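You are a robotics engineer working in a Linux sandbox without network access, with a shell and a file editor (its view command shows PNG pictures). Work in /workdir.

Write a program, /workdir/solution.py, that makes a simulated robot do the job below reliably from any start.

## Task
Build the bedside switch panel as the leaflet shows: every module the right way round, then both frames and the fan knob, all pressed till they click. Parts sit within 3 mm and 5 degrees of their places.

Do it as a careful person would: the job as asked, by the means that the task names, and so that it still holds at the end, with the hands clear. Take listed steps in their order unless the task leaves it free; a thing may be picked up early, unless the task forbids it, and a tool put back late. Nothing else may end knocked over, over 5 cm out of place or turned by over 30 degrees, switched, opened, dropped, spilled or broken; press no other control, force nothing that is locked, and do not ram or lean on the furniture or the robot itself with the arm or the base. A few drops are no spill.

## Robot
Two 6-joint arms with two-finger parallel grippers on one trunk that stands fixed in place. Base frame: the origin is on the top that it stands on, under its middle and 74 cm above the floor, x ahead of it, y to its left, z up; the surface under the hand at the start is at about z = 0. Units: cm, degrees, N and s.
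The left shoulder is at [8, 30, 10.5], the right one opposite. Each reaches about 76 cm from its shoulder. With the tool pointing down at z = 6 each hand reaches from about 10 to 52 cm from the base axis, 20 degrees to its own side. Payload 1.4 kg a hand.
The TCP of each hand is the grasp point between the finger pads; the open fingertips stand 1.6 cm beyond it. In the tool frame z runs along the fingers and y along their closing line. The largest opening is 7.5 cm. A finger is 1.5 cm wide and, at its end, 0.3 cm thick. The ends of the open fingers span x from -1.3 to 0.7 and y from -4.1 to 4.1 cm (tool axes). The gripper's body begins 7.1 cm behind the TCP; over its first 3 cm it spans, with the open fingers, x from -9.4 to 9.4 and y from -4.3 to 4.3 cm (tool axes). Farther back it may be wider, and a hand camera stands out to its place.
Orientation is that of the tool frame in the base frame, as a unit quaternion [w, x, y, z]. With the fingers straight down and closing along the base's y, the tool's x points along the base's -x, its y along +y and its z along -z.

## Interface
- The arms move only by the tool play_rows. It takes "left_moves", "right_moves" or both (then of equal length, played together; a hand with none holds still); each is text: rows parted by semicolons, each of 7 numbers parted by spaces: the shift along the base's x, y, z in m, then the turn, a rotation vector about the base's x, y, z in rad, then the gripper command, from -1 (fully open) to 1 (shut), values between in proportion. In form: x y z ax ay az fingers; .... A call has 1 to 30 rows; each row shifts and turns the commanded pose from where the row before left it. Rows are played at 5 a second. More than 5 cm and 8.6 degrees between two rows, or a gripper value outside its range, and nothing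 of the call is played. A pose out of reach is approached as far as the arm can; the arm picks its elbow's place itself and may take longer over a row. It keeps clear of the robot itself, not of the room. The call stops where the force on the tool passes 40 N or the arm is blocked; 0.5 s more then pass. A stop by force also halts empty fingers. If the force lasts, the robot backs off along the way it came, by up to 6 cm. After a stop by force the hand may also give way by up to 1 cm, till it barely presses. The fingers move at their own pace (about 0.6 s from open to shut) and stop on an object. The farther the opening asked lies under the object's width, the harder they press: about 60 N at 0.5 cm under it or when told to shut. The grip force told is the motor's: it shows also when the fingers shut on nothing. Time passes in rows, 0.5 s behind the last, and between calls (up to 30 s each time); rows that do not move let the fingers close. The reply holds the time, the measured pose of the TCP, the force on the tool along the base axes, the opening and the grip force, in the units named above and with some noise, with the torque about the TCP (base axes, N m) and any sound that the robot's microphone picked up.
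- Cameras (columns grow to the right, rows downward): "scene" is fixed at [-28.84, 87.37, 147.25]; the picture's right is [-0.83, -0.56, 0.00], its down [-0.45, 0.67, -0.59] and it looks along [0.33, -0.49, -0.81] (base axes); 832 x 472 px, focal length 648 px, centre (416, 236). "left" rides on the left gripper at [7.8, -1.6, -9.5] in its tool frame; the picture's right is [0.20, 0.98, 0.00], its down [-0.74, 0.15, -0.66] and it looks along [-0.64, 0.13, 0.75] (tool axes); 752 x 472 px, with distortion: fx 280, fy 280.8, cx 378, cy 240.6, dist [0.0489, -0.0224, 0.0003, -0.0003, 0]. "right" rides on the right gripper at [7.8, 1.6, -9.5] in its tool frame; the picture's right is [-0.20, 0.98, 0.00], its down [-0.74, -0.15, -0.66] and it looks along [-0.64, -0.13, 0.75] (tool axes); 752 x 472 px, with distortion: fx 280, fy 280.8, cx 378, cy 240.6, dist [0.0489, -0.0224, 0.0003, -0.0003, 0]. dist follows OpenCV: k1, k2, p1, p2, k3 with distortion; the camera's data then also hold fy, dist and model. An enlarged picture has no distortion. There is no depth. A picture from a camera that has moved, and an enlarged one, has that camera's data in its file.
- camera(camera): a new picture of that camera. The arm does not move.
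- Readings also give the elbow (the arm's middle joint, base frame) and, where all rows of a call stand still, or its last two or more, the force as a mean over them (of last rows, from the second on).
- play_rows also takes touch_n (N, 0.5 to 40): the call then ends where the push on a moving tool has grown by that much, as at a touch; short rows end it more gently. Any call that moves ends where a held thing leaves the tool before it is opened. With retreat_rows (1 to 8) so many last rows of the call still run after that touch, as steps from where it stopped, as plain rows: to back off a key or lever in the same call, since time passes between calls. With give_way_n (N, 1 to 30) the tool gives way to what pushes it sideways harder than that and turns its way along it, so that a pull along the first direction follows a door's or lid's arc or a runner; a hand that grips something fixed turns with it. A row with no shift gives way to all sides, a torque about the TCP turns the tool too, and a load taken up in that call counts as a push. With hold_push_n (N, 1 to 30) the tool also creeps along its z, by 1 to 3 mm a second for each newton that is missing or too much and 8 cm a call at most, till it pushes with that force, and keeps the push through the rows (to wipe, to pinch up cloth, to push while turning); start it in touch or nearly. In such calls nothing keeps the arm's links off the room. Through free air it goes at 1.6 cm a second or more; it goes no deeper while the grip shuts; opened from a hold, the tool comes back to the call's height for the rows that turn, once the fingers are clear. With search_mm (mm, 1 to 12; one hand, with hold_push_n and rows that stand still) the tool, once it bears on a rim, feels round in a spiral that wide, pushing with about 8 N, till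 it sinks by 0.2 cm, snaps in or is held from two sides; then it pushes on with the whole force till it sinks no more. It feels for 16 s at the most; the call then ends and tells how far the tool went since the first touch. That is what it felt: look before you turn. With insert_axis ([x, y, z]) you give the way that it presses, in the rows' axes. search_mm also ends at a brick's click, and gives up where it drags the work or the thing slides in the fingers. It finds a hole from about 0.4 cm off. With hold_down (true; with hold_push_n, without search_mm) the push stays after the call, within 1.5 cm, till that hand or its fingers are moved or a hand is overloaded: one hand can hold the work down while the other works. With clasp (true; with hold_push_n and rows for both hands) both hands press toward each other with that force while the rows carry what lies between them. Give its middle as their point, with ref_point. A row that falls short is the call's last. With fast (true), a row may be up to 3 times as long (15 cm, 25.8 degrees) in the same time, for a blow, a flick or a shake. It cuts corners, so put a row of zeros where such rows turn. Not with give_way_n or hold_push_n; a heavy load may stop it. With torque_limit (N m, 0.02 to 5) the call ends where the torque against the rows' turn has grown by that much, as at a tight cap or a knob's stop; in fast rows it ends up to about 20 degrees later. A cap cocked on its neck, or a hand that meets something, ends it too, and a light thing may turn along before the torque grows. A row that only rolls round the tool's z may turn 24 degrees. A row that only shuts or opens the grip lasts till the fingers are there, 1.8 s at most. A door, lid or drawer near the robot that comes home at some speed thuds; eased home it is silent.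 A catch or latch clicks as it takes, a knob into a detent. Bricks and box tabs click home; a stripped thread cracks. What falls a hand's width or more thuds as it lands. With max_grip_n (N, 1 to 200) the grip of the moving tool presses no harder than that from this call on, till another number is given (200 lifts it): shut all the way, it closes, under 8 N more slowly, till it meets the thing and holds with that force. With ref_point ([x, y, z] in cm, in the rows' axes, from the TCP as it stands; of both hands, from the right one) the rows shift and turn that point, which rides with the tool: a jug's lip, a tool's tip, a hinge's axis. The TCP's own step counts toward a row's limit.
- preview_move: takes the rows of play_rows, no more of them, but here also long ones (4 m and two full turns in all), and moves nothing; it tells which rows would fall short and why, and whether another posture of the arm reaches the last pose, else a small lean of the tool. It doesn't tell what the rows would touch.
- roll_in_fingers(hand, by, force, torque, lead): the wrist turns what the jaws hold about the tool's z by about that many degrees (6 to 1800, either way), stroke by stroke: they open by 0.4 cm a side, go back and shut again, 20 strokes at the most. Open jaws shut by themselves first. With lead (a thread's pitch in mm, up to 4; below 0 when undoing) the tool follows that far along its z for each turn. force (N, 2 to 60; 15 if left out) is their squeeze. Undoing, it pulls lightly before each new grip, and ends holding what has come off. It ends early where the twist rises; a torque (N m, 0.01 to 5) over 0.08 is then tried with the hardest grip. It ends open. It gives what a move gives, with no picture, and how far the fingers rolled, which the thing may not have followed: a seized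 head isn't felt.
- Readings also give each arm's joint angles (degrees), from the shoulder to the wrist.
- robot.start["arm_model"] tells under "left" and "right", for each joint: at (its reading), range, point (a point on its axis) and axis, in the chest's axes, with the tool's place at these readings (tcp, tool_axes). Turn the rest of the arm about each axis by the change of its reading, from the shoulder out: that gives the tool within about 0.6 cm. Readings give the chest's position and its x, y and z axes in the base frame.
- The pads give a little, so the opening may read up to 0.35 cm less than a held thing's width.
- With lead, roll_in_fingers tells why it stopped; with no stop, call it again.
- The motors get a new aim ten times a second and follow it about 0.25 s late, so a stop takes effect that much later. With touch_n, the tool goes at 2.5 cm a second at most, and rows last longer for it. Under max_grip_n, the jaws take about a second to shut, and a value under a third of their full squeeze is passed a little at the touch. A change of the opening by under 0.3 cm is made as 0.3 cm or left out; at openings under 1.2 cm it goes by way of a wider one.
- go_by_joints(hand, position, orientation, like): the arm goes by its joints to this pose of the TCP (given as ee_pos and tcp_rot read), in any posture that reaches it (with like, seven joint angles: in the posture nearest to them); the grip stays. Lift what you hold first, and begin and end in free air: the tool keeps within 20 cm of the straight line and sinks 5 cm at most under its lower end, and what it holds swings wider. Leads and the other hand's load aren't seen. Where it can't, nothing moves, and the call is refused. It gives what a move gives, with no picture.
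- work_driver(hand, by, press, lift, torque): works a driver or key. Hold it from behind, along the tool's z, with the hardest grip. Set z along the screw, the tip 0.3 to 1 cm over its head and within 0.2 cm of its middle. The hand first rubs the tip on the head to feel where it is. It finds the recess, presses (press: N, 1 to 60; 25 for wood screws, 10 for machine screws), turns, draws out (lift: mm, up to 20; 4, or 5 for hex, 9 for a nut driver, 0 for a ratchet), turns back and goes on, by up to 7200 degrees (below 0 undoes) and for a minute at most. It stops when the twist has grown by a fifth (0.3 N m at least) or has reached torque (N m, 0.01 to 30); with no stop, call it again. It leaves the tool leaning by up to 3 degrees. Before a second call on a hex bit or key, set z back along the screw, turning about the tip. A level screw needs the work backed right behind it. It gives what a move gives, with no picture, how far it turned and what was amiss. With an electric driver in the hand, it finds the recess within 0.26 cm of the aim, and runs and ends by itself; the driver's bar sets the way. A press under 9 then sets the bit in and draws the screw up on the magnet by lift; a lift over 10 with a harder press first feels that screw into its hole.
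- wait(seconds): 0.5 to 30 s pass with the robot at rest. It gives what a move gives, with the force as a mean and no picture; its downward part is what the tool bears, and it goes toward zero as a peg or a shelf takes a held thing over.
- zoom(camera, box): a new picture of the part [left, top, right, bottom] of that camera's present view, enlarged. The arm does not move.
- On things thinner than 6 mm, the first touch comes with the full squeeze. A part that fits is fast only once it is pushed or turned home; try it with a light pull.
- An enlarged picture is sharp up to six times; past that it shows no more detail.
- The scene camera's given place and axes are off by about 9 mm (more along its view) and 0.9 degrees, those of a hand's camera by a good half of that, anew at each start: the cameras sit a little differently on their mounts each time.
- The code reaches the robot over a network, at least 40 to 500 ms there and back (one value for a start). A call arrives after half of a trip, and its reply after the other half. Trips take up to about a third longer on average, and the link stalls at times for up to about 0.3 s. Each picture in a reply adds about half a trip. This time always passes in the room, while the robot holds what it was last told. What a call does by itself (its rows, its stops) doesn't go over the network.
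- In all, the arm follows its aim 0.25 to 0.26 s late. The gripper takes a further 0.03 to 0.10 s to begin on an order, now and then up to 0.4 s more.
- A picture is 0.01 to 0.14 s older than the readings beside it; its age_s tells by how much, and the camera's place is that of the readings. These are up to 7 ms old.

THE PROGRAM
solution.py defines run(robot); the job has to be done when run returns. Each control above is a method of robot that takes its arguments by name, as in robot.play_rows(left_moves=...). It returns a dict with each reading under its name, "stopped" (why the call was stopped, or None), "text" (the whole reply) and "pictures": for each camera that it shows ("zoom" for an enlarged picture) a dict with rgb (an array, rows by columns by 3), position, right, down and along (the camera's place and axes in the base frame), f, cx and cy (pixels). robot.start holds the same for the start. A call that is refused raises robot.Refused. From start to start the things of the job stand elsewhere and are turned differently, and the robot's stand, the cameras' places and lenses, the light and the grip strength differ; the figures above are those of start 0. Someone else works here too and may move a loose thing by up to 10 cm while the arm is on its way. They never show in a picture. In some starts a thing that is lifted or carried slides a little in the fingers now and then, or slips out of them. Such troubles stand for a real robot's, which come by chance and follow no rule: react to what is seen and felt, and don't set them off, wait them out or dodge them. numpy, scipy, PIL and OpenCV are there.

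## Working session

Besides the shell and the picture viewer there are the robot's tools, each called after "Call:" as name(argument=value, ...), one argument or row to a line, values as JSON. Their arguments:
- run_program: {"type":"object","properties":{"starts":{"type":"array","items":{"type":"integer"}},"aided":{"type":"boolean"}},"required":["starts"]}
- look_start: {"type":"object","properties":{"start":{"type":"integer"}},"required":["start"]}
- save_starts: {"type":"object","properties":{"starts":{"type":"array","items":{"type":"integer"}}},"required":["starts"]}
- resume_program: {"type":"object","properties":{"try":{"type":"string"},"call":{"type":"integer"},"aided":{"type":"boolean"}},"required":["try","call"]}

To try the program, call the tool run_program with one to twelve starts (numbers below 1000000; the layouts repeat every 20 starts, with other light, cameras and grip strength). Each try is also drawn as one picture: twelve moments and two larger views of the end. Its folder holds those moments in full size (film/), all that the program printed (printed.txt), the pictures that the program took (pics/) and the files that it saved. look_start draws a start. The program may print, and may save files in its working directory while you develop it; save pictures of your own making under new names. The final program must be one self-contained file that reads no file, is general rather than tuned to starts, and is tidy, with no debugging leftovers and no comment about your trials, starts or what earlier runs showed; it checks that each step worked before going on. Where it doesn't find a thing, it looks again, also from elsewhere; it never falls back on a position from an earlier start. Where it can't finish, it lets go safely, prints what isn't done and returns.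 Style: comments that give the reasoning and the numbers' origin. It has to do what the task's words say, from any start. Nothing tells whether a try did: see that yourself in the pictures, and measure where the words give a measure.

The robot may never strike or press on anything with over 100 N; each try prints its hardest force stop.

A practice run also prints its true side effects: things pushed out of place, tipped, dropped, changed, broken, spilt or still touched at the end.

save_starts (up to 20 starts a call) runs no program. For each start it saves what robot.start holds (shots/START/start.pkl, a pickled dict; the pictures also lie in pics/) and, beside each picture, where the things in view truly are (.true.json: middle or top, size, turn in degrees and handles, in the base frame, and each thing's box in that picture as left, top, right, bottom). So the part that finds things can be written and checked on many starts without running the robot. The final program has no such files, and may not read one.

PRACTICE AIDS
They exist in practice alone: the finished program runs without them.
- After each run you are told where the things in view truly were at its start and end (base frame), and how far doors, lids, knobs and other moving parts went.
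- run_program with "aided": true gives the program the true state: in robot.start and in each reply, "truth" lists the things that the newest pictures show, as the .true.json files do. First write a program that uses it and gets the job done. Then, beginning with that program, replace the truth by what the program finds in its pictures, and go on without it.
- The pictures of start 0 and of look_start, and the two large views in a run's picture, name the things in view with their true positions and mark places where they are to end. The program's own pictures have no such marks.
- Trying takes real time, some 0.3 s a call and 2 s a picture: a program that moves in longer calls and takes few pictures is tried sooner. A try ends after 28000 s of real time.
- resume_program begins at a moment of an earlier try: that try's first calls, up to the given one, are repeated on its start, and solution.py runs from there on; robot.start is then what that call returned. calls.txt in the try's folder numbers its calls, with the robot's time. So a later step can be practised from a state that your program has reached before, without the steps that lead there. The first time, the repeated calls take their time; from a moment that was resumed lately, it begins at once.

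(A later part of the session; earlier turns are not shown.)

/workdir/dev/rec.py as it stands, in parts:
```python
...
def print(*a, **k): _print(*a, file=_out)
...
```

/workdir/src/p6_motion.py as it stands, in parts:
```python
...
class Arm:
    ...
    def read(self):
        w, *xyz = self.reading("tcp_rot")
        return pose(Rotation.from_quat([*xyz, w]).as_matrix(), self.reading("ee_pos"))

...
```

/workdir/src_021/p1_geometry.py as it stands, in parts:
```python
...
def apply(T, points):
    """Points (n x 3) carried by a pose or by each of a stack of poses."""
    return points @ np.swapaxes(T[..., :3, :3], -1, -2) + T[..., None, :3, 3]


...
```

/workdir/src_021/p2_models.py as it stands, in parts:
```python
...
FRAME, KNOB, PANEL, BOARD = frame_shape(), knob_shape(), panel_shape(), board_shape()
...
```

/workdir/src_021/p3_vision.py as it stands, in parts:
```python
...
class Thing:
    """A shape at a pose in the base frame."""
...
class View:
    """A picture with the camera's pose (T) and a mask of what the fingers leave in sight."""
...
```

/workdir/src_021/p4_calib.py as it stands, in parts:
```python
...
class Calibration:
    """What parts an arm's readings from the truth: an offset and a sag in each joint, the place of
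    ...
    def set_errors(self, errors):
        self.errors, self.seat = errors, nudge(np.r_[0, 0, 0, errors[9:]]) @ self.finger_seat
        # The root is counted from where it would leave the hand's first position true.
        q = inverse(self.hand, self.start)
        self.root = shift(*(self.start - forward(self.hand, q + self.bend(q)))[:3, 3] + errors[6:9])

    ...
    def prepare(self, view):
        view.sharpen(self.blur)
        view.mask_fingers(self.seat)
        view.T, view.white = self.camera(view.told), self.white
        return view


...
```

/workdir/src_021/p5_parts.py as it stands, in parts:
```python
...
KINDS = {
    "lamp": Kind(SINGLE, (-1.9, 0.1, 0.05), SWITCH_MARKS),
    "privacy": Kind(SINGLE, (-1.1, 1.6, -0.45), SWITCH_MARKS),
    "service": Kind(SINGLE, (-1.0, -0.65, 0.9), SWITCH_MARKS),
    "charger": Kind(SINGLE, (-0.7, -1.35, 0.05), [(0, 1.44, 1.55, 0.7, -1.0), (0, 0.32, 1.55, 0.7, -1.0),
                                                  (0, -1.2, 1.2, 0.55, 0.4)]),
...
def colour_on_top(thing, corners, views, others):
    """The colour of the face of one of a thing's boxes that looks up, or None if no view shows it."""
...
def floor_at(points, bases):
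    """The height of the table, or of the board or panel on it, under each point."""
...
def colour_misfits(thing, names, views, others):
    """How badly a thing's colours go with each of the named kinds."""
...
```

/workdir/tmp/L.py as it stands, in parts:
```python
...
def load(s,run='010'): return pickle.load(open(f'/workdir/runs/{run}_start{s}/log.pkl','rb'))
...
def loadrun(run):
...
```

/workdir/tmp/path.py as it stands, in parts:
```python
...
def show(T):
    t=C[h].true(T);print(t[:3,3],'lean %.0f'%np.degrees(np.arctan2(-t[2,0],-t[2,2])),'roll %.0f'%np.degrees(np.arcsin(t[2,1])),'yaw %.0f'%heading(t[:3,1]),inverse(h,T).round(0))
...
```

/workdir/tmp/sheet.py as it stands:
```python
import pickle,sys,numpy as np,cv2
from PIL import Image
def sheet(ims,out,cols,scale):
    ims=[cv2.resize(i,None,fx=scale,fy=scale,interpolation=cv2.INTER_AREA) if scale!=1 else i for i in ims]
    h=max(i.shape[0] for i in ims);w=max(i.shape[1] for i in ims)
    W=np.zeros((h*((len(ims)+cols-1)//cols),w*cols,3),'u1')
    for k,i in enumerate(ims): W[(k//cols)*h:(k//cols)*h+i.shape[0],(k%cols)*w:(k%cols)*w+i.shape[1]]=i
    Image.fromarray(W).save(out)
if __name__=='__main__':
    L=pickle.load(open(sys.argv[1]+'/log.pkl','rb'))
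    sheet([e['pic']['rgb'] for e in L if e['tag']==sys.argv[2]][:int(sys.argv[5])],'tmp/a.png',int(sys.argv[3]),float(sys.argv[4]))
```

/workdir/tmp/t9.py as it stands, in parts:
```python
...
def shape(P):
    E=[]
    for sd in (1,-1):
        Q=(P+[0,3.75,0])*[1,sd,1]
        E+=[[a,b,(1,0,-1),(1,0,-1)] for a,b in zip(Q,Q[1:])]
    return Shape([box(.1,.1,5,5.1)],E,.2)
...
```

```bash
cd /workdir; cat src/p3* src/p4*
```

```text
# ---------------------------------------------------------------- fitting shapes to pictures

class Thing:
    """A shape at a pose in the base frame."""

    def __init__(self, shape, T, kind=None):
        self.shape, self.T, self.kind = shape, T, kind
        self.sure = False  # of which way its mark points
        self.merit = 0.0  # how well the pictures bear it out

    @property
    def middle(self):
        return apply(self.T, self.shape.middle[None])[0]


class View:
    """A picture with the camera's pose (T) and a mask of what the fingers leave in sight."""

    def __init__(self, picture, hand, opening):
        self.hand, self.opening, self.rgb = hand, opening, picture["rgb"]
        self.image = self.rgb.astype(np.float32) + 12  # the 12 levels damp the grain in ratios
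        self.focal = np.array([picture["f"], picture.get("fy", picture["f"])])
        self.centre = np.array([picture["cx"], picture["cy"]]) - 0.5
        self.distortion = picture.get("dist", (0.0, 0.0))[:2]
        axes = np.stack([picture["right"], picture["down"], picture["along"]], 1)
        self.T = self.told = pose(Rotation.from_matrix(axes).as_matrix(), picture["position"])
        self.white = np.ones(3, np.float32)
        self.clear = np.pad(np.ones(np.subtract(self.rgb.shape[:2], 6), np.uint8), 3)

    def blur(self):
        """The lens's blur in pixels, by how much a further blur of 1.5 flattens the strongest steps."""
        light = self.image.mean(-1) ** 2
        fine, coarse = (np.hypot(*np.gradient(image)) for image in (light, cv2.GaussianBlur(light, (0, 0), 1.5)))
        steps = (coarse > np.percentile(coarse, 98)) & (fine >= 0.9 * cv2.dilate(fine, np.ones((3, 3))))
        return 1.5 / np.sqrt(np.median(fine[steps] / coarse[steps]) ** 2 - 1)

    def sharpen(self, blur):
        """Makes a soft picture about as crisp as the sharpest cameras' 0.68 pixels, so that scores compare."""
        detail = self.image - cv2.GaussianBlur(self.image, (0, 0), 1)
        self.image = np.maximum(self.image + 2.5 * max(float(blur) ** 2 - 0.68 ** 2, 0) * detail, 0.7 * self.image)

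    def mask_fingers(self, seat):
        self.T = seat
        tips, roots = both_fingers(FINGER_OUTLINE[2:7], self.opening), both_fingers(FINGER_ROOT, self.opening)
        pieces = tips + [np.r_[tip[[0, -1]], root] for tip, root in zip(tips, roots)]
        for piece in pieces + [np.concatenate(roots)[1::2]]:
            hull = cv2.convexHull(self.project(piece).astype(np.int32))
            cv2.fillPoly(self.clear, [hull], 0)
            cv2.polylines(self.clear, [hull], True, 0, 9)

    def project(self, points):
        local = (points - self.T[:3, 3]) @ self.T[:3, :3]
        ray = local[..., :2] / np.maximum(local[..., 2:], 0.1)
        square = np.minimum((ray ** 2).sum(-1, keepdims=True), 3.0)  # the picture's corner is at 2.5
        return ray * (1 + self.distortion[0] * square + self.distortion[1] * square ** 2) * self.focal + self.centre

    def sample(self, pixels, image=None, border=cv2.BORDER_REPLICATE):
        grid = pixels.astype(np.float32).reshape(len(pixels), -1, 2)
        image = self.image if image is None else image
        return cv2.remap(image, grid, None, cv2.INTER_LINEAR, borderMode=border).reshape(*pixels.shape[:-1], -1)

    def shows(self, points, things):
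        """Which points are in the picture and hidden neither by the fingers nor by the things."""
        shown = self.sample(self.project(points), self.clear, cv2.BORDER_CONSTANT)[:, 0] > 0
        for thing in things:
            back = inv(thing.T)
            local = apply(back, points)
            ray = apply(back, self.T[None, :3, 3]) - local + 1e-9
            # Boxes are shrunk a little, so that they don't hide their own edges.
            ends = (thing.shape.boxes[:, :, None] + np.array([0.03, -0.03])[:, None, None] - local) / ray
            enters, leaves = ends.min(1).max(-1), ends.max(1).min(-1)
            shown &= ~((leaves > np.maximum(enters, 0)) & (enters < 1)).any(0)
        return shown


def edges_in_sight(view, thing, others):
    shape = thing.shape
    to_eye = apply(inv(thing.T), view.T[None, :3, 3]) - shape.points
    facing = (shape.normals * to_eye[:, None]).sum(-1) > 0
    index = np.flatnonzero(np.where(shape.rounded, facing[:, 0] != facing[:, 1], facing.any(1)))
    if len(index) == 0:
        return index
    return index[view.shows(apply(thing.T, shape.points[index]), [thing, *others])]


def probe(view, thing, index, reach):
    """Looks across each edge point, `reach` cm either way, for the three strongest steps in colour.

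    Gives their offsets in pixels, their strengths, how the point moves across its edge with each
    of the pose's six numbers, and the pixels per cm there.
    """
    points, along = thing.shape.points[index], thing.shape.along[index]
    moves = [np.broadcast_to(axis, points.shape) for axis in np.eye(3)]
    moves += [np.radians(np.cross(axis, points)) for axis in np.eye(3)] + [along]
    pixels = view.project(apply(thing.T, points))
    flow = (view.project(apply(thing.T, points + 1e-3 * np.array(moves))) - pixels) / 1e-3
    tangent = flow[6] / (np.linalg.norm(flow[6], axis=1, keepdims=True) + 1e-9)
    normal = tangent[:, ::-1] * [-1, 1]
    slopes = (flow[:6] * normal).sum(-1).T
    scale = np.linalg.norm(slopes[:, :3], axis=1)
    half = int(np.clip(reach * np.median(scale), 2, 40)) + 2
    steps = np.arange(-half, half + 1.0)
    spread = np.linspace(-0.4, 0.4, 5)[:, None, None] * thing.shape.spacing * flow[6]
    profile = view.sample((pixels + spread)[:, :, None] + steps[:, None] * normal[:, None]).mean(0)
    light = profile ** 2  # about the light itself, in which a lens blurs both sides of a step alike
    contrast = np.linalg.norm(light[:, 2:] - light[:, :-2], axis=-1)
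    before, here, after = contrast[:, :-2], contrast[:, 1:-1], contrast[:, 2:]
    peak = (here >= before) & (here > after)
    offsets = steps[2:-2] + 0.5 * peak * (before - after) / np.minimum(before - 2 * here + after, -1e-6)
    # As a ratio a step is as strong in shadow as in light; 0.25 in its logarithm stands well over the grain.
    # A thin line, such as a rocker's outline, has one colour on both sides; a millimetre further out tells.
    at, millimetre = np.arange(2, len(steps) - 2), max(1, round(0.1 * np.median(scale)))
    ratio = np.min([(np.log(profile.take(at + k, 1, mode="clip") / profile.take(at - k, 1, mode="clip")) ** 2).sum(-1)
                    for k in (1, millimetre)], axis=0)
    strength = peak * ratio / (ratio + 0.25 ** 2)
    best = np.argsort(-strength, axis=1)[:, :3]
    return np.take_along_axis(offsets, best, 1), np.take_along_axis(strength, best, 1), slopes, scale


class Fit:
    """A pose found by `fit`: how well it matches (0 to 1), on how many points, how firmly."""

    def __init__(self, T, score=0.0, count=0, information=np.zeros((6, 6))):
        self.T, self.score, self.count, self.information = T, score, count, information
        # For choosing between poses: one that shows fewer edges is not better for that. Chance alone scores 0.3.
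        self.evidence = count * (score - 0.3)


def fit(shape, T, views, others, reaches, slack):
    """Moves a shape from the pose T till its edges lie on the pictures' edges.

    Each round searches as far as the next of `reaches` (cm). `slack` is how far the pose is
    expected to be off, as a covariance of its six numbers.
    """
    thing, stiffness = Thing(shape, T), inv(slack)
    for reach in reaches:
        sights = [(view, edges_in_sight(view, thing, others)) for view in views]
        found = [probe(view, thing, index, reach) for view, index in sights if len(index) > 3]
        if not found:
            return Fit(T)
        offsets, strength, slopes, scale = (np.concatenate(part) for part in zip(*found))
        strayed, x = gap(T, thing.T), np.zeros(6)
        for part in (0.5, 0.35, 0.25):
            width = np.maximum(part * reach * scale, 0.6)[:, None]
            pull = strength * np.exp(-0.5 * ((offsets - (slopes @ x)[:, None]) / width) ** 2)
            total = pull.sum(1) + 1e-9
            aim = (pull * offsets).sum(1) / total
            weighted = slopes.T * (total / (total + 0.3) / width[:, 0] ** 2)
            information = weighted @ slopes
            x = np.linalg.solve(information + stiffness, weighted @ aim - stiffness @ strayed)
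        thing.T = thing.T @ nudge(x)
    width = np.maximum(0.06 * scale, 0.8)[:, None]
    match = (strength * np.exp(-0.5 * ((offsets - (slopes @ x)[:, None]) / width) ** 2)).max(1)
    return Fit(thing.T, match.mean(), len(match), information)


def slack_of(T, along, up, tilt, turn):
    """The covariance for a thing that lies on a level face: cm along and up, degrees of tilt and turn."""
    axes = np.kron(np.eye(2), T[:3, :3])
    return axes.T @ np.diag(np.square([along, along, up, tilt, tilt, turn])) @ axes


def plan_view(views, area, z, cell, feature):
    """A feature of the pictures, laid on the plane at height z and averaged over the views."""
    xs, ys = (np.arange(low, high, cell) for low, high in zip(*area))
    points = np.stack([*np.meshgrid(xs, ys, indexing="ij"), np.full((len(xs), len(ys)), z)], -1).astype(np.float32)
    field, total = 0.0, 0.0
    for view in views:
        pixels, ray = view.project(points), view.T[:3, 3] - points
        # A view counts by how finely it shows the cell: in full from about 20 cm, looking down.
        weight = np.minimum(1, 20 * ray[..., Z] / (ray ** 2).sum(-1))
        weight *= cv2.erode(view.sample(pixels, view.clear, cv2.BORDER_CONSTANT), np.ones((3, 3)))
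        field = field + weight * feature(np.log(view.sample(pixels) / view.white))
        total = total + weight
    return field / (total + 0.15)


def edginess(plan):
    """Each cell's edge as a complex number of twice its direction's angle, so that both signs of a
    step add up over the views, while grain, moving shadows and edges at other heights cancel out."""
    plan = cv2.GaussianBlur(plan, (0, 0), 0.6)
    slope = np.gradient(plan, axis=0) + 1j * np.gradient(plan, axis=1)
    return -(slope ** 2).sum(-1) / ((np.abs(slope) ** 2).sum(-1) + 0.1 ** 2)


def woodiness(plan):
    """Over 0 on the boards, whose red is more than 1.5 times their blue."""
    return np.clip((plan[..., 0] - plan[..., 2] - 0.4) / 0.15, -0.7, 1)


def best_matches(field, area, cell, points, directions, yaws, count):
    """The level poses at which a pattern of points best matches a field; with `directions`, of edges."""
    size = [fft.next_fast_len(n + int(np.abs(points[:, :2]).max() * 1.5 / cell)) for n in field.shape]
    spectrum = fft.fft2(field.astype(np.complex64), size)
    scores = np.empty((len(yaws), *field.shape), np.float32)
    for k, yaw in enumerate(yaws):
        pattern = np.zeros(size, np.complex64)
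        cells = np.round(apply(spin(Z, yaw), points)[:, :2] / cell).astype(int)
        np.add.at(pattern, tuple(cells.T), 1 if directions is None else np.exp(2j * np.radians(directions + yaw)))
        scores[k] = fft.ifft2(spectrum * np.conj(fft.fft2(pattern))).real[:field.shape[0], :field.shape[1]]
    peaks = np.argwhere([here == cv2.dilate(scores[[k - 1, k, (k + 1) % len(yaws)]].max(0), np.ones((7, 7)))
                         for k, here in enumerate(scores)])
    peaks = peaks[np.argsort(-scores[tuple(peaks.T)])[:count]]
    return [shift(area[0][X] + i * cell, area[0][Y] + j * cell) @ spin(Z, yaws[k]) for k, i, j in peaks]


def search(shape, rest, views, area, yaws, cell, count):
    """The likeliest poses of a shape that lies as in `rest`, by the edges of its top."""
    points, along = apply(rest, shape.points), shape.along @ rest[:3, :3].T
    top = (np.abs(along[:, Z]) < 0.2) & (points[:, Z] > points[:, Z].max() - 0.5)
    field = ndimage.gaussian_filter(plan_view(views, area, points[top, Z].mean(), cell, edginess), 1.0)
    return [T @ rest for T in best_matches(field, area, cell, points[top], heading(along[top]), yaws, count)]


def search_turns(shape, turns, views, centre, count):
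    """The likeliest poses of a shape that lies in any of the turns, with its middle within 3 cm of a point.

    In each view the shape's edges are slid over a plane that faces the camera; the views' matches are
    then added up along their lines of sight.
    """
    cell = 0.2
    size = fft.next_fast_len(int(2 * (shape.radius + 3.5) / cell))
    places = centre + np.mgrid[-3:3.1:0.3, -3:3.1:0.3, -2.1:2.2:0.3].reshape(3, -1).T
    grid = (np.moveaxis(np.indices((size, size)), 0, -1) - size // 2) * cell
    planes = []
    for view in views:
        eye = view.T[:3, 3]
        axes = np.linalg.svd([centre - eye])[2][1:]
        pixels = view.project(centre + grid @ axes)
        clear = cv2.erode(view.sample(pixels, view.clear, cv2.BORDER_CONSTANT)[..., 0], np.ones((3, 3)))
        field = ndimage.gaussian_filter(edginess(np.log(view.sample(pixels))) * clear, 1.0)
        planes.append((eye, axes, fft.fft2(field.astype(np.complex64))))

    def onto(points, eye, axes):
        ray = points - eye
        return ray @ axes.T * ((centre - eye) @ (centre - eye) / (ray @ (centre - eye)))[..., None] / cell

    best = []
    for chunk in np.array_split(turns, len(turns) * size ** 2 // 500000 + 1):
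        points, scores = centre + apply(chunk, shape.points - shape.middle), 0
        for eye, axes, spectrum in planes:
            facing = np.tensordot((eye - centre) @ chunk[:, :3, :3], shape.normals, (1, 2)) > 0
            shown = np.where(shape.rounded, facing[..., 0] != facing[..., 1], facing.any(-1))
            cells = onto(points, eye, axes)
            run = (onto(points + 0.1 * apply(chunk, shape.along), eye, axes) - cells) @ [1, 1j]
            weight = shown * run ** 2 / (abs(run) + 1e-6)  # an edge that is foreshortened counts the less
            pattern = np.zeros((len(chunk), size, size), np.complex64)
            i, j = np.moveaxis(np.round(cells).astype(int) % size, -1, 0)
            np.add.at(pattern, (np.arange(len(chunk))[:, None], i, j), weight / abs(weight).sum(1, keepdims=True))
            i, j = (np.round(onto(places, eye, axes)).astype(int).T + size // 2) % size
            scores = scores + fft.ifft2(spectrum * np.conj(fft.fft2(pattern))).real[:, i, j]
        best += zip(scores.max(1), shift(*places[scores.argmax(1)].T) @ chunk @ shift(*-shape.middle))
    poses = []
    for _, T in sorted(best, key=lambda option: -option[0]):
        # A fit draws in from about a centimetre, so one of several poses that near each other is enough.
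        if len(poses) < count and all(abs(apply(T - other, shape.corners)).max() > 1.2 for other in poses):
            poses.append(T)
    return poses


# ---------------------------------------------------------------- where the hands truly are

class Calibration:
    """What parts an arm's readings from the truth: an offset and a sag in each joint, the place of
    the arm's root, and the camera's seat on the hand."""

    # Spreads of the offsets (degrees), the root (cm) and of the turn that the fingers leave open in the
    # seat (degrees). The robot's description has the hand up to 6 degrees off but only some millimetres,
    # so the large offsets are in the wrist.
    SPREAD = np.array([0.7, 0.6, 0.6, 3.0, 1.5, 3.0] + [0.3, 0.3, 0.5] + [0.3] * 3)
    SAG = np.array([0, 0.05, 0.08, 0.5, 0.5, 0.5])  # degrees per N m, fitted to looks from all over the reach

    def __init__(self, hand, start, told_seat):
        self.hand, self.start, self.told_seat, self.finger_seat = hand, start, told_seat, told_seat
        self.white, self.blur = None, None
        self.set_errors(np.zeros(len(self.SPREAD)))

    def set_errors(self, errors):
        self.errors, self.seat = errors, nudge(np.r_[0, 0, 0, errors[9:]]) @ self.finger_seat
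        # The root is counted from where it would leave the hand's first position true.
        q = inverse(self.hand, self.start)
        self.root = shift(*(self.start - forward(self.hand, q + self.bend(q)))[:3, 3] + errors[6:9])

    def find_seat(self, views):
        """Finds the camera's seat from where the open fingers stand in its pictures."""
        for view in views:
            view.T = self.told_seat
        guesses = [shift(x, y, z) for x, y, z in itertools.product((-0.4, 0.4), repeat=3)]
        slack = np.diag(np.square([0.6] * 3 + [0.001] * 3))
        found = max((fit(OPEN_FINGERS, T, views[:3], [], (0.8, 0.5, 0.3), slack) for T in guesses),
                    key=lambda found: found.score)
        found = fit(OPEN_FINGERS, found.T, views, [], (0.3, 0.2, 0.15), slack)
        self.finger_seat = inv(found.T) @ self.told_seat
        self.set_errors(self.errors)
        return found.score

    def find_tone(self, views):
        """Measures the camera's blur, and takes the table's colour, the bulk of the bright pixels, as its white."""
        self.blur = np.median([view.blur() for view in views])
        pixels = np.concatenate([view.image[::8, ::8].reshape(-1, 3) for view in views])
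        blue = pixels[:, 2]
        self.white = np.median(pixels[(blue > np.percentile(blue, 75)) & (blue < np.percentile(blue, 97))], axis=0)

    def bend(self, q):
        return self.errors[:6] + self.SAG * weight_torques(self.hand, q)

    def true(self, read):
        """The true pose of the tool for a pose that is read."""
        q = inverse(self.hand, read)
        return self.root @ forward(self.hand, q + self.bend(q))

    def joints(self, T):
        """The joint angles that are read when the tool truly is at T."""
        q = inverse(self.hand, inv(self.root) @ T)
        return q - self.bend(q)

    def rough_joints(self, T):
        """The same without the sag: good to half a degree, and quick for many poses."""
        return inverse(self.hand, inv(self.root) @ T) - self.errors[:6]

    def camera(self, told):
        """The true pose of the camera for a pose that a picture tells."""
        return self.true(told @ inv(self.told_seat)) @ self.seat

    def prepare(self, view):
        view.sharpen(self.blur)
        view.mask_fingers(self.seat)
        view.T, view.white = self.camera(view.told), self.white
        return view


class Sighting:
    """A landmark as one view shows it: its pose from the camera, and a weight for that pose."""

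    def __init__(self, view, landmark, found):
        self.view, self.landmark, self.seen = view, landmark, inv(view.T) @ found.T
        # Play in the joints leaves each view about 0.05 cm and 0.15 degrees off on its own.
        lever = np.eye(6)
        lever[:3, 3:] = np.radians(np.cross(np.eye(3), inv(self.seen)[:3, 3]))
        play = lever @ np.diag(np.square([0.05] * 3 + [0.15] * 3)) @ lever.T
        values, vectors = np.linalg.eigh(inv(inv(found.information + 1e-6 * np.eye(6)) + play))
        self.weight = np.sqrt(np.abs(values))[:, None] * vectors.T


def adjust(calibrations, sightings):
    """Finds the arms' errors and the landmarks' places on the table that best explain all sightings.

    Gives each sighting's misfit, in units of its own spread.
    """
    landmarks = list(dict.fromkeys(sighting.landmark for sighting in sightings))
    places, size = [landmark.T for landmark in landmarks], len(Calibration.SPREAD)
    told = np.array([sighting.view.told for sighting in sightings])
    seen = np.array([sighting.seen for sighting in sightings])
    weights = np.array([sighting.weight for sighting in sightings])
    hands = np.array([sighting.view.hand for sighting in sightings])

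    def misfits(x):
        cameras = told.copy()
        for calibration, errors in zip(calibrations, x[:2 * size].reshape(2, size)):
            calibration.set_errors(errors * Calibration.SPREAD)
            mine = hands == calibration.hand
            cameras[mine] = calibration.camera(told[mine])
        for landmark, place, (ahead, left, turn) in zip(landmarks, places, x[2 * size:].reshape(-1, 3)):
            landmark.T = place @ shift(ahead, left) @ spin(Z, turn)
        gaps = gap(cameras @ seen, np.array([sighting.landmark.T for sighting in sightings]))
        return (weights @ gaps[..., None])[..., 0]

    def residuals(x):
        errors = misfits(x)
        # A sighting that is far off is a wrong one, and is given ever less say.
        errors /= (1 + (errors ** 2).sum(1, keepdims=True) / 16) ** 0.25
        return np.r_[errors.ravel(), x[:2 * size], x[2 * size:] / 10]

    start = np.concatenate([c.errors / Calibration.SPREAD for c in calibrations] + [np.zeros(3 * len(landmarks))])
    return np.linalg.norm(misfits(least_squares(residuals, start, ftol=1e-4).x), axis=1)


def level(T, z):
    """The pose T laid flat at height z."""
    return shift(*T[:2, 3], z) @ spin(Z, heading(T[:3, X]))


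def best_fit(shape, poses, views, others, reaches, spreads):
    fits = [fit(shape, T, views, others, reaches, slack_of(T, *spreads)) for T in poses]
    return max(fits, key=lambda found: found.score * min(1, found.count / 60))


def find_panel(view, hints):
    """The empty panel in one view whose camera may still be 2 cm and 6 degrees off."""
    reaches, spreads = (1.5, 1.0, 0.7, 0.5, 0.3, 0.2, 0.2), (2.0, 1.5, 5.0, 4.0)
    poses = search(PANEL, shift(z=PANEL_TOP), [view], ((10, -25), (50, 25)), np.arange(0, 360, 4.0), 0.25, 10)
    best = best_fit(PANEL, poses + hints, [view], [], reaches, spreads)
    # The slots repeat, so a fit can lock a pitch off, or half a turn.
    for _ in range(2):
        poses = [best.T @ spin(Z, turn) @ shift(step * PITCH, rise)
                 for turn in (0, 180) for step, rise in ((0, 0), (-1, 0), (1, 0), (0, -0.7), (0, 0.7))]
        best = max(best, best_fit(PANEL, poses, [view], [], reaches, spreads), key=lambda found: found.score)
    return best


def near(views, point, distance=40.0):
    return [view for view in views if np.linalg.norm(view.T[:3, 3] - point) < distance]


def find_board(views, hand, panel):
    """The board on one hand's side: roughly by its wood, then by its edges."""
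    area = ((8, 0), (58, 52)) if hand == "left" else ((8, -52), (58, 0))
    mine = [view for view in views if view.hand == hand]
    wood = plan_view(mine, area, BOARD_TOP, 0.4, woodiness)
    inside = np.mgrid[-10.9:11:0.2, -12.9:13:0.2, 0:1].reshape(3, -1).T
    flat = best_matches(wood, area, 0.4, inside, None, np.arange(-180, 0, 3.0), 1)[0]
    poses = [flat @ shift(x, y, BOARD_TOP) for x in (-0.6, 0, 0.6) for y in (-0.6, 0, 0.6)]
    found = best_fit(BOARD, poses, mine, [panel], (0.8, 0.5, 0.3, 0.3), (1.0, 0.05, 0.1, 2.0))
    return Thing(BOARD, level(found.T, BOARD_TOP), "board")


def calibrate(calibrations, views):
    """Calibrates both arms on the panel and the boards. Gives these, or None if the views disagree."""
    def settle(sightings):
        misfits = adjust(list(calibrations.values()), sightings)
        for view in views:
            view.T = calibrations[view.hand].camera(view.told)
        return misfits

    def sight(landmarks, reaches, spreads):
        fits = [(view, mark, fit(mark.shape, mark.T, [view], [other for other in landmarks if other is not mark],
                                 reaches, slack_of(mark.T, *spreads)))
                for mark in landmarks for view in near(views, mark.middle)]
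        return [Sighting(view, mark, found) for view, mark, found in fits
                if found.count > 45 and found.score > (0.55 if mark.shape is PANEL else 0.45)]

    for hand, calibration in calibrations.items():
        mine = [view for view in views if view.hand == hand]
        calibration.find_seat(mine)
        calibration.find_tone(mine)
        for view in mine:
            calibration.prepare(view)
    # Views of the panel are tried till each hand has one that leaves no doubt.
    first, best = {}, dict.fromkeys(SIDE, 0.55)
    for view in sorted(views, key=lambda view: np.hypot(*(view.T[:2, 3] - (15, 0)))):
        if best[view.hand] < 0.78:
            found = find_panel(view, [found.T for _, found in first.values()])
            if found.score > best[view.hand] and found.count > 170:
                first[view.hand], best[view.hand] = (view, found), found.score
    if len(first) < 2:
        return None
    panel = Thing(PANEL, level(first["left"][1].T, PANEL_TOP), "panel")
    settle([Sighting(view, panel, found) for view, found in first.values()])
    settle(sight([panel], (0.8, 0.6, 0.4, 0.3, 0.2), (0.7, 0.5, 1.5, 1.5)))
    landmarks = [panel] + [find_board(views, hand, panel) for hand in SIDE]
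    settle(sight(landmarks, (0.5, 0.3, 0.2), (0.3, 0.2, 0.7, 0.7)))
    sightings = sight(landmarks, (0.3, 0.2), (0.2, 0.15, 0.5, 0.5))
    misfits = settle(sightings)
    agreed = [s.view.hand for s, misfit in zip(sightings, misfits) if s.landmark is panel and misfit < 6]
    calibrate.info = misfits, agreed
    return landmarks if min(agreed.count(hand) for hand in SIDE) >= 3 else None
```

```bash
cd /workdir; grep -v "^  off\|^  #\|pressed\|heard\|search\|searc=" runs/021_start32/dev.txt | grep -v "^    [a-z][a-z]0\.\|^ *$" | cut -c1-200 | sed -n 14,70p
```

```text
STEP #154 t273 privacy (privacy) left via -39 45 w4.5 ? [24.98 19.21  1.78] [20.8   4.6   3.21] c4.3
STEP #165 t293 privacy (privacy) right IN -4 -5 w4.5 ? [21.    4.05  1.61] [41.02 -3.66  5.26] c0.8
STEP #168 t298 privacy (privacy) right IN -4 -5 w4.5 sure [21.2   3.74  1.89] [41.02 -3.66  5.26] c0.8
STEP #193 t337 lamp (lamp) right via 46 -40 w4.5 sure [ 32.29 -18.39   2.04] [ 32.2  -20.     4.01] c4.2
STEP #204 t356 lamp (lamp) right IN -6 -5 w4.5 sure [ 32.33 -19.95   2.41] [41.25 -6.21  5.26] c0.7
DROP #211 lamp f 0.40 [ 37.73 -13.72   9.87]
SURVEY #232 ['right'] 6 43s panel [36.03 -1.2 ] -80.9 missing []
    TRUTH lamp [(([ 16.9, -18.8,   1. ]), -81.0), (([ 37.9, -13.6,   1.7]), -86.0)] FOUND [(([ 38.04, -13.66,   1.8 ]), (0.64), 0), (([ 17.2 , -18.98,   1.02]), (0.44), 86)]
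STEP #232 t387 lamp (lamp) right IN -5 -5 w4.5 sure [ 38.04 -13.66   1.8 ] [41.16 -6.01  5.26] c0.7
STEP #253 t441 blank (blank) left via 1 1 w4.5 ? [31.82 16.63  1.87] [31.81 14.8   1.93] c6.6
SURVEY #274 ['left'] 5 11s panel [36.19 -1.08] -81.2 missing []
    TRUTH lamp [(([ 16.9, -18.8,   1. ]), -81.0)] FOUND [(([ 17.2 , -18.98,   1.02]), (0.44), 86)]
STEP #274 t465 blank (blank) left via 41 -45 w4.5 ? [29.5  15.92  1.89] [25.4  15.8   4.01] c4.4
STEP #286 t500 blank (blank) left IN 11 10 w4.5 ? [25.39 16.02  2.41] [31.77 -0.64  5.26] c0.8
STEP #316 t552 service (service) right via -1 -1 w4.5 ? [ 23.9  -25.5    1.67] [ 28.6  -20.8    1.93] c6.9
STEP #328 t575 service (service) right via 46 -40 w4.5 ? [ 28.93 -19.3    1.83] [22.   -5.    3.21] c4.3
STEP #330 t583 service (service) right via 47 -40 w4.5 sure [ 28.89 -19.38   1.88] [ 28.6  -19.2    4.01] c4.2
DROP #337 service f 0.41 [ 24.71 -20.66   6.85]
SURVEY #358 ['right'] 7 73s panel [36.03 -1.17] -80.8 missing []
    TRUTH service [(([ 23.9, -19.8,   1.8]), 8.0)] FOUND [(([ 22.63, -20.14,   1.5 ]), (0.43), 0)]
STEP #358 t614 service (service) right via 0 0 w2.1 sure [ 22.63 -20.14   1.5 ] [ 24.8  -12.     3.21] c3.6
SURVEY #378 ['right'] 9 88s panel [36.04 -1.18] -80.9 missing []
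    TRUTH service [(([ 23.9, -19.8,   1.8]), 8.0)] FOUND [(([ 24.12, -19.93,   1.98]), (0.41), 86)]
STEP #378 t664 service (service) right via 1 1 w3.8 ? [ 24.12 -19.93   1.98] [ 27.21 -18.4    1.93] c7.4
STEP #389 t709 service (service) right via 46 -40 w4.5 sure [ 28.71 -19.26   1.83] [ 28.6  -19.2    4.01] c4.2
STEP #400 t727 service (service) right IN 11 10 w4.5 sure [ 28.62 -19.11   2.41] [31.27  1.43  5.26] c0.8
STEP #422 t758 charger (charger) left via -1 -1 w4.5 ? [22.65 33.08  1.79] [24.2  32.59  1.93] c6.7
    #432 t777 left_=11 touch=10 p [24.03, 31.1, 2.82] F [1.3, -0.5, 0.2] w 4.4 57.9 row 11 (left): the force on the tool changed by as much as w 
    #433 t778 left_=2 touch=10 p [24.05, 31.06, 2.8] F [-0.6, -0.2, 0.5] w 4.4 58.0 row 2 (left): the force on the tool changed by as much as wa 
STEP #434 t780 charger (charger) left via 46 -40 w4.5 ? [24.75 30.98  1.83] [25.2  27.2   4.01] c4.2
STEP #436 t788 charger (charger) left via 47 -40 w4.5 sure [24.71 31.21  1.88] [27.   23.4   4.01] c4.2
DROP #443 charger f 0.53 [23.73 27.93  8.89]
    #449 t809 left_=3 p [32.64, 27.26, 17.02] F [-1.5, 0.2, -0.1] w 7.5 0.0  s far as the arm can: row 2 (row 2: joint 4 at its end (1 is at the shoulder); short by 1.1 
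SURVEY #465 ['left'] 7 8s panel [36.17 -1.01] -81.3 missing []
    TRUTH charger [(([22.9, 28.2,  1.8]), 1.0)] FOUND [(([22.87, 28.17,  1.8 ]), (0.66), 87)]
STEP #465 t822 charger (charger) left via -3 -4 w4.5 sure [22.87 28.17  1.8 ] [25.4  17.4   1.93] c6.7
SURVEY #485 ['left'] 7 9s panel [36.16 -1.09] -81.2 missing []
    TRUTH charger [(([22.9, 28.2,  1.8]), 1.0)] FOUND [(([22.88, 28.14,  1.77]), (0.53), 87)]
STEP #485 t850 charger (charger) left via -3 -4 w4.5 sure [22.88 28.14  1.77] [25.4  17.4   1.93] c6.7
SURVEY #505 ['left'] 7 40s panel [36.22 -1.09] -81.2 missing []
    TRUTH charger [(([22.9, 28.2,  1.8]), 1.0)] FOUND [(([22.88, 28.15,  1.75]), (0.41), 87)]
STEP #505 t881 charger (charger) left via -3 -4 w4.5 sure [22.88 28.15  1.75] [25.4  17.4   1.93] c6.7
SURVEY #525 ['left'] 7 37s panel [36.19 -1.07] -81.3 missing []
    TRUTH charger [(([22.9, 28.2,  1.8]), 1.0)] FOUND [(([21.3 , 28.06,  1.33]), (0.33), 0)]
STEP #525 t929 charger (charger) left IN 0 0 w4.5 ? [21.3  28.06  1.33] [31.1   3.78  5.26] c1.2
SURVEY #545 ['left'] 8 38s panel [36.18 -1.12] -81.2 missing []
    TRUTH charger [(([22.9, 28.2,  1.8]), 1.0)] FOUND [(([22.38, 28.11,  1.28]), (0.34), 0)]
STEP #545 t976 charger (charger) left IN 5 5 w4.5 ? [22.38 28.11  1.28] [31.08  3.72  5.26] c0.9
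    #623 t1180 left_=2 touch=10 p [21.61, 6.53, 2.42] F [0.4, 0.0, -0.2] w 4.37 57.5 row 2 (left): the force on the tool changed by as much as wa 
STEP #624 t1182 charger (charger) left IN 5 5 w4.5 sure [20.9   4.51  1.61] [31.09  3.86  5.26] c0.7
    #629 t1186 left_=3 p [33.53, 24.39, 17.09] F [-0.5, 0.5, -0.9] w 7.48 0.1  s far as the arm can: row 3 (row 3: joint 4 at its end (1 is at the shoulder); short by 1.0 
SURVEY #664 ['left', 'right'] 15 35s panel [36.19 -1.05] -80.9 missing []
    TRUTH charger [(([23.2,  4.8,  1. ]), 5.0)] FOUND [(([23.28,  4.7 ,  1.02]), (0.58), 86)]
STEP #664 t1216 charger (charger) left via 46 -40 w4.5 sure [23.28  4.7   1.02] [21.    4.6   3.21] c4.0
STEP #676 t1266 charger (charger) left IN 5 5 w4.5 sure [20.84  4.43  1.61] [31.06  3.76  5.26] c0.7
STEP #696 t1292 lamp (lamp) right via 5 5 w3.2 sure [ 17.2  -19.     1.09] [20.   -9.    1.13] c7.4
STEP #708 t1313 lamp (lamp) right via 46 -40 w4.5 sure [21.65 -8.74  1.03] [21.6  -9.    3.21] c4.0
```

```bash
cd /workdir; cat tmp/pc_a.txt tmp/pc_b.txt | wc -l;  cat tmp/pc_a.txt tmp/pc_b.txt | grep "FAIL\|LOOP\|none\|Error"
```

```text
0
```

```bash
cd /workdir; cat tmp/pc_a.txt tmp/pc_b.txt; ps aux | grep pc.py | head; awk '/STEP #465/,/STEP #624/' runs/021_start32/dev.txt | grep "again\|STEP\|hand" | cut -c1-150; cat tmp/show.py
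```

```text
0 020_start10 021_start34 13 20 
agent    10803  0.0  0.0   4320  2580 ?        S    06:54   0:00 grep pc.py
STEP #465 t822 charger (charger) left via -3 -4 w4.5 sure [22.87 28.17  1.8 ] [25.4  17.4   1.93] c6.7
  #467 again 0.89 80 [ 0.19 -0.13  0.19  0.72  0.36 -0.1 ]
STEP #485 t850 charger (charger) left via -3 -4 w4.5 sure [22.88 28.14  1.77] [25.4  17.4   1.93] c6.7
  #487 again 0.90 80 [ 0.2  -0.11  0.21  0.63  0.11  0.17]
STEP #505 t881 charger (charger) left via -3 -4 w4.5 sure [22.88 28.15  1.75] [25.4  17.4   1.93] c6.7
  #507 again 0.89 80 [ 0.24 -0.1   0.22  0.37  0.65 -0.07]
STEP #525 t929 charger (charger) left IN 0 0 w4.5 ? [21.3  28.06  1.33] [31.1   3.78  5.26] c1.2
  #527 again 0.45 78 [ 0.49 -0.09 -0.85 -0.01  0.17  0.52]
STEP #545 t976 charger (charger) left IN 5 5 w4.5 ? [22.38 28.11  1.28] [31.08  3.72  5.26] c0.9
  #547 again 0.53 78 [-0.14 -0.07  0.26 -0.25  1.45  0.65]
  #553 hand 0.69 63 [ 0.65 -0.29  0.17 -0.26  5.97  0.27]
    #558 t1027 left_=5 hold_=10 searc=4 p [31.9, 6.04, 7.03] F [0.4, -0.4, -0.2] w 4.37 58.0 row 5 (left): it sank and bears again, or is held from tw
  #564 hand 0.51 66 [-0.87 -0.11  0.6  -0.14  0.68 -0.04]
  #572 hand 0.50 66 [-0.06 -0.1   0.12 -0.04 -1.28 -0.07]
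  #581 hand 0.49 68 [-0.35 -0.15  0.3  -0.18  0.45 -0.03]
  #591 hand 0.52 60 [-0.1   0.25  0.01  0.05  1.37 -0.06]
  #602 hand 0.52 62 [-0.06 -0.14  0.11 -0.26 -0.11  0.01]
  #613 hand 0.43 69 [ 0.34 -0.07 -0.24  0.09 -0.65 -0.18]
  #621 hand 0.52 52 [ 0.53  0.13  0.58  0.41 -2.95 -0.19]
STEP #624 t1182 charger (charger) left IN 5 5 w4.5 sure [20.9   4.51  1.61] [31.09  3.86  5.26] c0.7
exec(open('/workdir/tmp/L.py').read())
SH={'socket':SOCKET,'regulator':REGULATOR,'frame':FRAME,'knob':KNOB,'panel':PANEL}
def logview(e):
    pic=list(e['reply']['pictures'].values())[0];h=e['kw']['camera']
    v=View(pic,h,e['read'][h+'_grip_width']);v.T=e.get('view',v.T);return v
if __name__=='__main__':
    D=loadrun(sys.argv[1]);ims=[]
    for e in D['log']:
        if e['n'] in map(int,sys.argv[3:]):
            v=logview(e);im=draw(v,[Thing(SH.get(k,SINGLE),T) for k,T in e.get('things',[])] if sys.argv[2]=='1' else [])
            cv2.putText(im,str(e['n']),(5,20),0,.7,(255,255,0),2);ims.append(im)
    if len(ims)%2: ims.append(0*ims[0])
    cv2.imwrite('/workdir/tmp/a.png',np.concatenate([np.concatenate(ims[i:i+2],1) for i in range(0,len(ims),2)])[...,::-1])
```

```bash
cd /workdir/tmp; export OMP_NUM_THREADS=1; python3 show.py 021_start32 0 467 436; sed -n 20,60p L.py; cat > q44.py <<'E'
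exec(open('/workdir/tmp/show.py').read().split("\nif __name__")[0])
run=sys.argv[1];D=loadrun(run);S=D['states']
for n in map(int,sys.argv[2:]):
    e=[e for e in D['log'] if e['n']==n][0];st=S[max(k for k in S if k<=n)];h=e['kw']['camera']
    start,told,seat,errors,tone,*_=st['cal'][h];c=Calibration(h,start,told);c.finger_seat=seat;c.white,c.blur=tone;c.set_errors(errors)
    v=c.prepare(View(list(e['reply']['pictures'].values())[0],h,e['read'][h+'_grip_width']))
    k,T=e['things'][0];t=Thing(KINDS[k].shape,T,k)
    boards=[Thing(BOARD,T,'board') for T in st['boards'].values()]
    cap,body=t.shape.boxes[:2];corners=apply(T,t.shape.corners)
    print(n,k,'cap',colour_on_top(t,cap,[v],boards),KINDS[k].colour,'body',colour_on_top(t,body,[v],boards),'misfit',colour_misfits(t,[k],[v],boards),'sunk',floor_at(corners,boards).min()-corners[:,2].min())
E
python3 q44.py 021_start32 467 487 436 424
```

```text
            v=View(e['pic'],e['cam'],e['read'][e['cam']+'_grip_width']);v.truth=e['truth'];v.tag=e['tag'];v.read=e['read'];V.append(v)
    return V
def mkcal(L):
    return {h:Calibration(h,tool_pose((39.8,29.7*SIDE[h],11.5),0),inv(read_pose(e['read'],h))@View(e['pic'],h,0).told) for h in SIDE for e in [[e for e in L if e['cam']==h][0]]}
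def setup(s,tags=('survey',)):
    L=load(s);V=mkviews(L,tags);C,M=pickle.load(open('/workdir/tmp/cal.pkl','rb'))[s]
    cal=mkcal(L)
    for h in SIDE: cal[h].finger_seat=C[h][0];cal[h].set_errors(e12(C[h][1]))
    for h in SIDE: cal[h].find_tone([v for v in mkviews(L) if v.hand==h])
    for v in V: v.white=cal[v.hand].white;v.mask_fingers(cal[v.hand].seat);v.T=cal[v.hand].camera(v.told)
    return V,cal,[Thing(sh,T,k) for sh,T,k in zip((PANEL,BOARD,BOARD),M,('panel','board','board'))]
def use(n): exec(open(f'/workdir/tmp/{n}.py').read().split('\nif __name__')[0],globals())

def loadrun(run):
    from PIL import Image
    D=pickle.load(open(f'/workdir/runs/{run}/log.pkl','rb'))
    class P(dict):
        def __missing__(s,k):
            if k=='rgb': return np.array(Image.open(s['file']).convert('RGB'))
            raise KeyError(k)
    files={}
    for f in sorted(glob.glob(f'/workdir/runs/{run}/pics/*.png'),key=lambda f:int(os.path.basename(f).split('_')[0])):
        n,c=os.path.basename(f)[:-4].split('_')
        if int(n)>0: files.setdefault(c,[]).append(f)
    for e in D['log']:
        for c,p in list((e['reply'].get('pictures') or {}).items()):
            e['reply']['pictures'][c]=P(p,file=files[c].pop(0))
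    assert not any(files.values()),{c:len(f) for c,f in files.items()}
    return D
def e12(e): return np.delete(e,[6,7,8]) if len(e)==15 else e
467 charger cap [-1.08 -2.2   0.45] [-0.7  -1.35  0.05] body [-2.06 -0.22  0.17] misfit [7.99] sunk -0.9503519760780994
487 charger cap [-1.03 -2.19  0.44] [-0.7  -1.35  0.05] body [-2.   -0.23  0.2 ] misfit [8.1] sunk -0.9480848476278452
436 charger cap [-1.12 -0.98  0.01] [-0.7  -1.35  0.05] body [-0.96 -0.18  0.02] misfit [1.63] sunk -0.041229885667589006Traceback (most recent call last):
  File "/workdir/tmp/q44.py", line 4, in <module>
    e=[e for e in D['log'] if e['n']==n][0];st=S[max(k for k in S if k<=n)];h=e['kw']['camera']
                                                                              ~~~~~~~^^^^^^^^^^
KeyError: 'camera'
```

View /workdir/tmp/a.png

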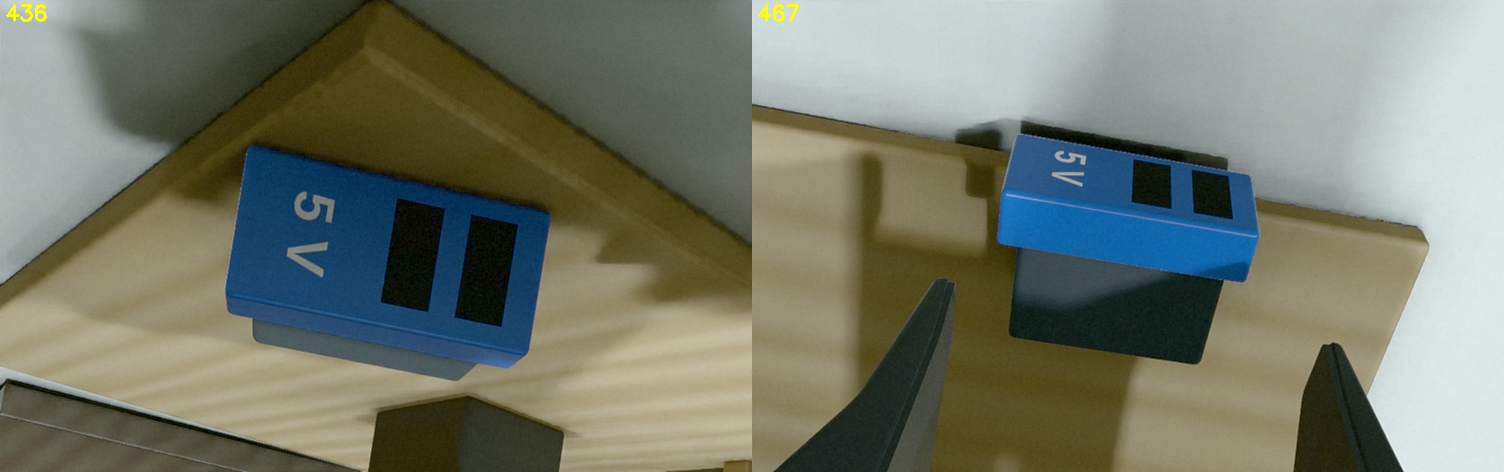

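```bash
cd /workdir/tmp; export OMP_NUM_THREADS=1; cat > q45.py <<'E'
exec(open('/workdir/tmp/show.py').read().split("\nif __name__")[0])
NAMES = {'lamp switch':'lamp','fan regulator':'regulator','privacy switch':'privacy','charger module':'charger','service switch':'service','blank module':'blank','socket module':'socket','cover frame':'frame','fan knob':'knob'}
out=[]
for f in sorted(glob.glob('/workdir/runs/0[12]*_start*/log.pkl')):
    run=f.split('/')[-2]
    if int(run[:3])<19: continue
    D=loadrun(run);S=D['states']
    sc={int(l.split()[0][1:]):float(l.split()[2]) for l in open(f'/workdir/runs/{run}/dev.txt') if ' again ' in l}
    for e in D['log']:
        n=e['n']
        if n not in sc or e['name']!='zoom': continue
        st=S[max(k for k in S if k<=n)];h=e['kw']['camera']
        start,told,seat,errors,tone,*_=st['cal'][h];c=Calibration(h,start,told);c.finger_seat=seat;c.white,c.blur=tone;c.set_errors(errors)
        v=c.prepare(View(list(e['reply']['pictures'].values())[0],h,e['read'][h+'_grip_width']))
        k,T=e['things'][0];t=Thing(KINDS[k].shape,T,k)
        boards=[Thing(BOARD,T,'board') for T in st['boards'].values()]
        cap,body=t.shape.boxes[:2]
        tr=[(np.linalg.norm(np.array(x['centre'])-t.middle),NAMES[x['name']]) for x in e['reply'].get('truth') or [] if x['name'] in NAMES]
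        out.append(dict(run=run,n=n,kind=k,score=sc[n],up=T[2,2],cap=colour_on_top(t,cap,[v],boards),body=colour_on_top(t,body,[v],boards),mis=dict(zip(KINDS,colour_misfits(t,list(KINDS),[v],boards))),truth=min(tr,default=(9,None))))
pickle.dump(out,open('again.pkl','wb'))
E
python3 q45.py; cat > q46.py <<'E'
exec(open('/workdir/tmp/L.py').read())
O=pickle.load(open('again.pkl','rb'))
for k in KINDS:
    G=[o for o in O if o['kind']==k and o['truth'][1]==k and o['truth'][0]<.8 and o['score']>.6]
    riv=[n for n in KINDS if n!=k and np.array_equal(KINDS[n].shape.boxes[0],KINDS[k].shape.boxes[0])]
    m=np.array([o['mis'][k] for o in G]);lead=np.array([o['mis'][k]-min([o['mis'][n] for n in riv],default=99) for o in G])
    C=np.array([o['cap'] for o in G if o['cap'] is not None])
    print(k,len(G),'own top',np.sort(m)[::-1][:5].round(1),'lead',np.sort(lead)[::-1][:3].round(1),'cap',np.percentile(C,[0,50,100],axis=0).T.round(1).tolist())
B=np.array([o['body'] for o in O if o['body'] is not None and abs(o['up'])<.3 and o['kind'] not in('frame','knob') and o['score']>.7]);print('body',np.percentile(B,[0,5,50,95,100],axis=0).T)
for o in O:
    if not(o['truth'][1]==o['kind'] and o['truth'][0]<.8) and o['score']>=.45: print(o['run'],o['n'],o['kind'],o['score'],'%.1f'%o['up'],'%.1f'%o['truth'][0],o['truth'][1],'%.1f'%o['mis'][o['kind']],min(o['mis'],key=o['mis'].get))
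E
python3 q46.py
```

```text
lamp 335 own top [5.  4.8 4.6 4.6 4.5] lead [2.5 2.4 2.4] cap [[-2.6, -2.0, -0.0], [-0.5, 0.1, 0.6], [-0.1, 0.1, 0.2]]
privacy 97 own top [5.1 4.9 4.5 4.5 4.2] lead [0.5 0.3 0. ] cap [[-1.9, -1.3, 0.0], [0.3, 1.8, 2.1], [-0.7, -0.4, -0.2]]
service 80 own top [5.7 5.7 4.9 4.9 4.8] lead [2.1 1.4 0.8] cap [[-2.0, -1.4, 0.1], [-1.3, -0.8, 0.1], [0.2, 1.0, 1.2]]
charger 103 own top [8.1 8.  7.5 6.4 6.3] lead [-0.2 -0.3 -0.3] cap [[-1.7, -1.1, 0.2], [-2.2, -1.7, -0.4], [-0.1, 0.2, 0.4]]
blank 65 own top [4.2 3.6 3.4 2.7 2.7] lead [-0.1 -0.5 -0.6] cap [[-0.8, -0.2, 0.4], [-0.0, 0.0, 0.1], [-0.0, 0.0, 0.1]]
socket 44 own top [3.6 2.3 1.9 1.6 1.5] lead [-0.4 -1.5 -2.5] cap [[-1.1, -0.3, 0.1], [0.2, 0.3, 0.7], [0.1, 0.1, 0.3]]
regulator 40 own top [2.  2.  1.8 1.6 1.4] lead [ 0.  -0.6 -0.9] cap [[-1.5, -1.0, -0.4], [-0.2, 0.1, 0.3], [-0.0, 0.0, 0.2]]
frame 76 own top [2.9 2.7 2.6 2.5 2.4] lead [-96.1 -96.3 -96.4] cap [[-2.5, -2.0, -1.0], [-0.3, 0.3, 0.6], [-0.0, 0.1, 0.2]]
knob 46 own top [2.5 2.1 1.9 1.9 1.5] lead [-96.5 -96.9 -97.1] cap [[-0.9, -0.4, 0.4], [-0.0, 0.1, 0.2], [-0.0, 0.0, 0.1]]
body [[-2.25 -2.   -0.79 -0.28 -0.02]
 [-0.39 -0.25 -0.09  0.23  0.47]
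 [-0.07 -0.02  0.    0.15  0.26]]
020_start13 426 lamp 0.68 1.0 1.8 lamp 2.7 regulator
020_start13 428 lamp 0.75 1.0 1.6 lamp 2.6 regulator
020_start13 438 lamp 0.6 1.0 1.3 lamp 1.2 frame
020_start13 440 lamp 0.65 1.0 2.1 lamp 1.6 frame
020_start13 442 lamp 0.65 1.0 2.2 lamp 1.5 frame
020_start13 484 lamp 0.66 1.0 1.4 blank 0.7 lamp
020_start13 706 frame 0.63 0.9 1.1 frame 0.7 frame
020_start16 580 knob 0.6 1.0 0.8 knob 0.8 blank
021_start26 474 frame 0.6 1.0 2.3 frame 1.1 frame
021_start26 476 frame 0.61 1.0 1.9 frame 1.2 frame
021_start26 520 frame 0.61 1.0 1.3 frame 0.2 frame
021_start27 540 frame 0.7 0.8 1.2 frame 1.8 regulator
021_start32 360 service 0.53 1.0 1.1 service 0.8 service
021_start32 527 charger 0.45 1.0 1.7 charger 1.5 charger
021_start38 232 lamp 0.45 1.0 1.5 charger 3.5 regulator
021_start38 338 charger 0.91 0.1 0.2 lamp 3.8 regulator
021_start38 378 lamp 0.53 1.0 8.8 privacy 2.1 frame
```

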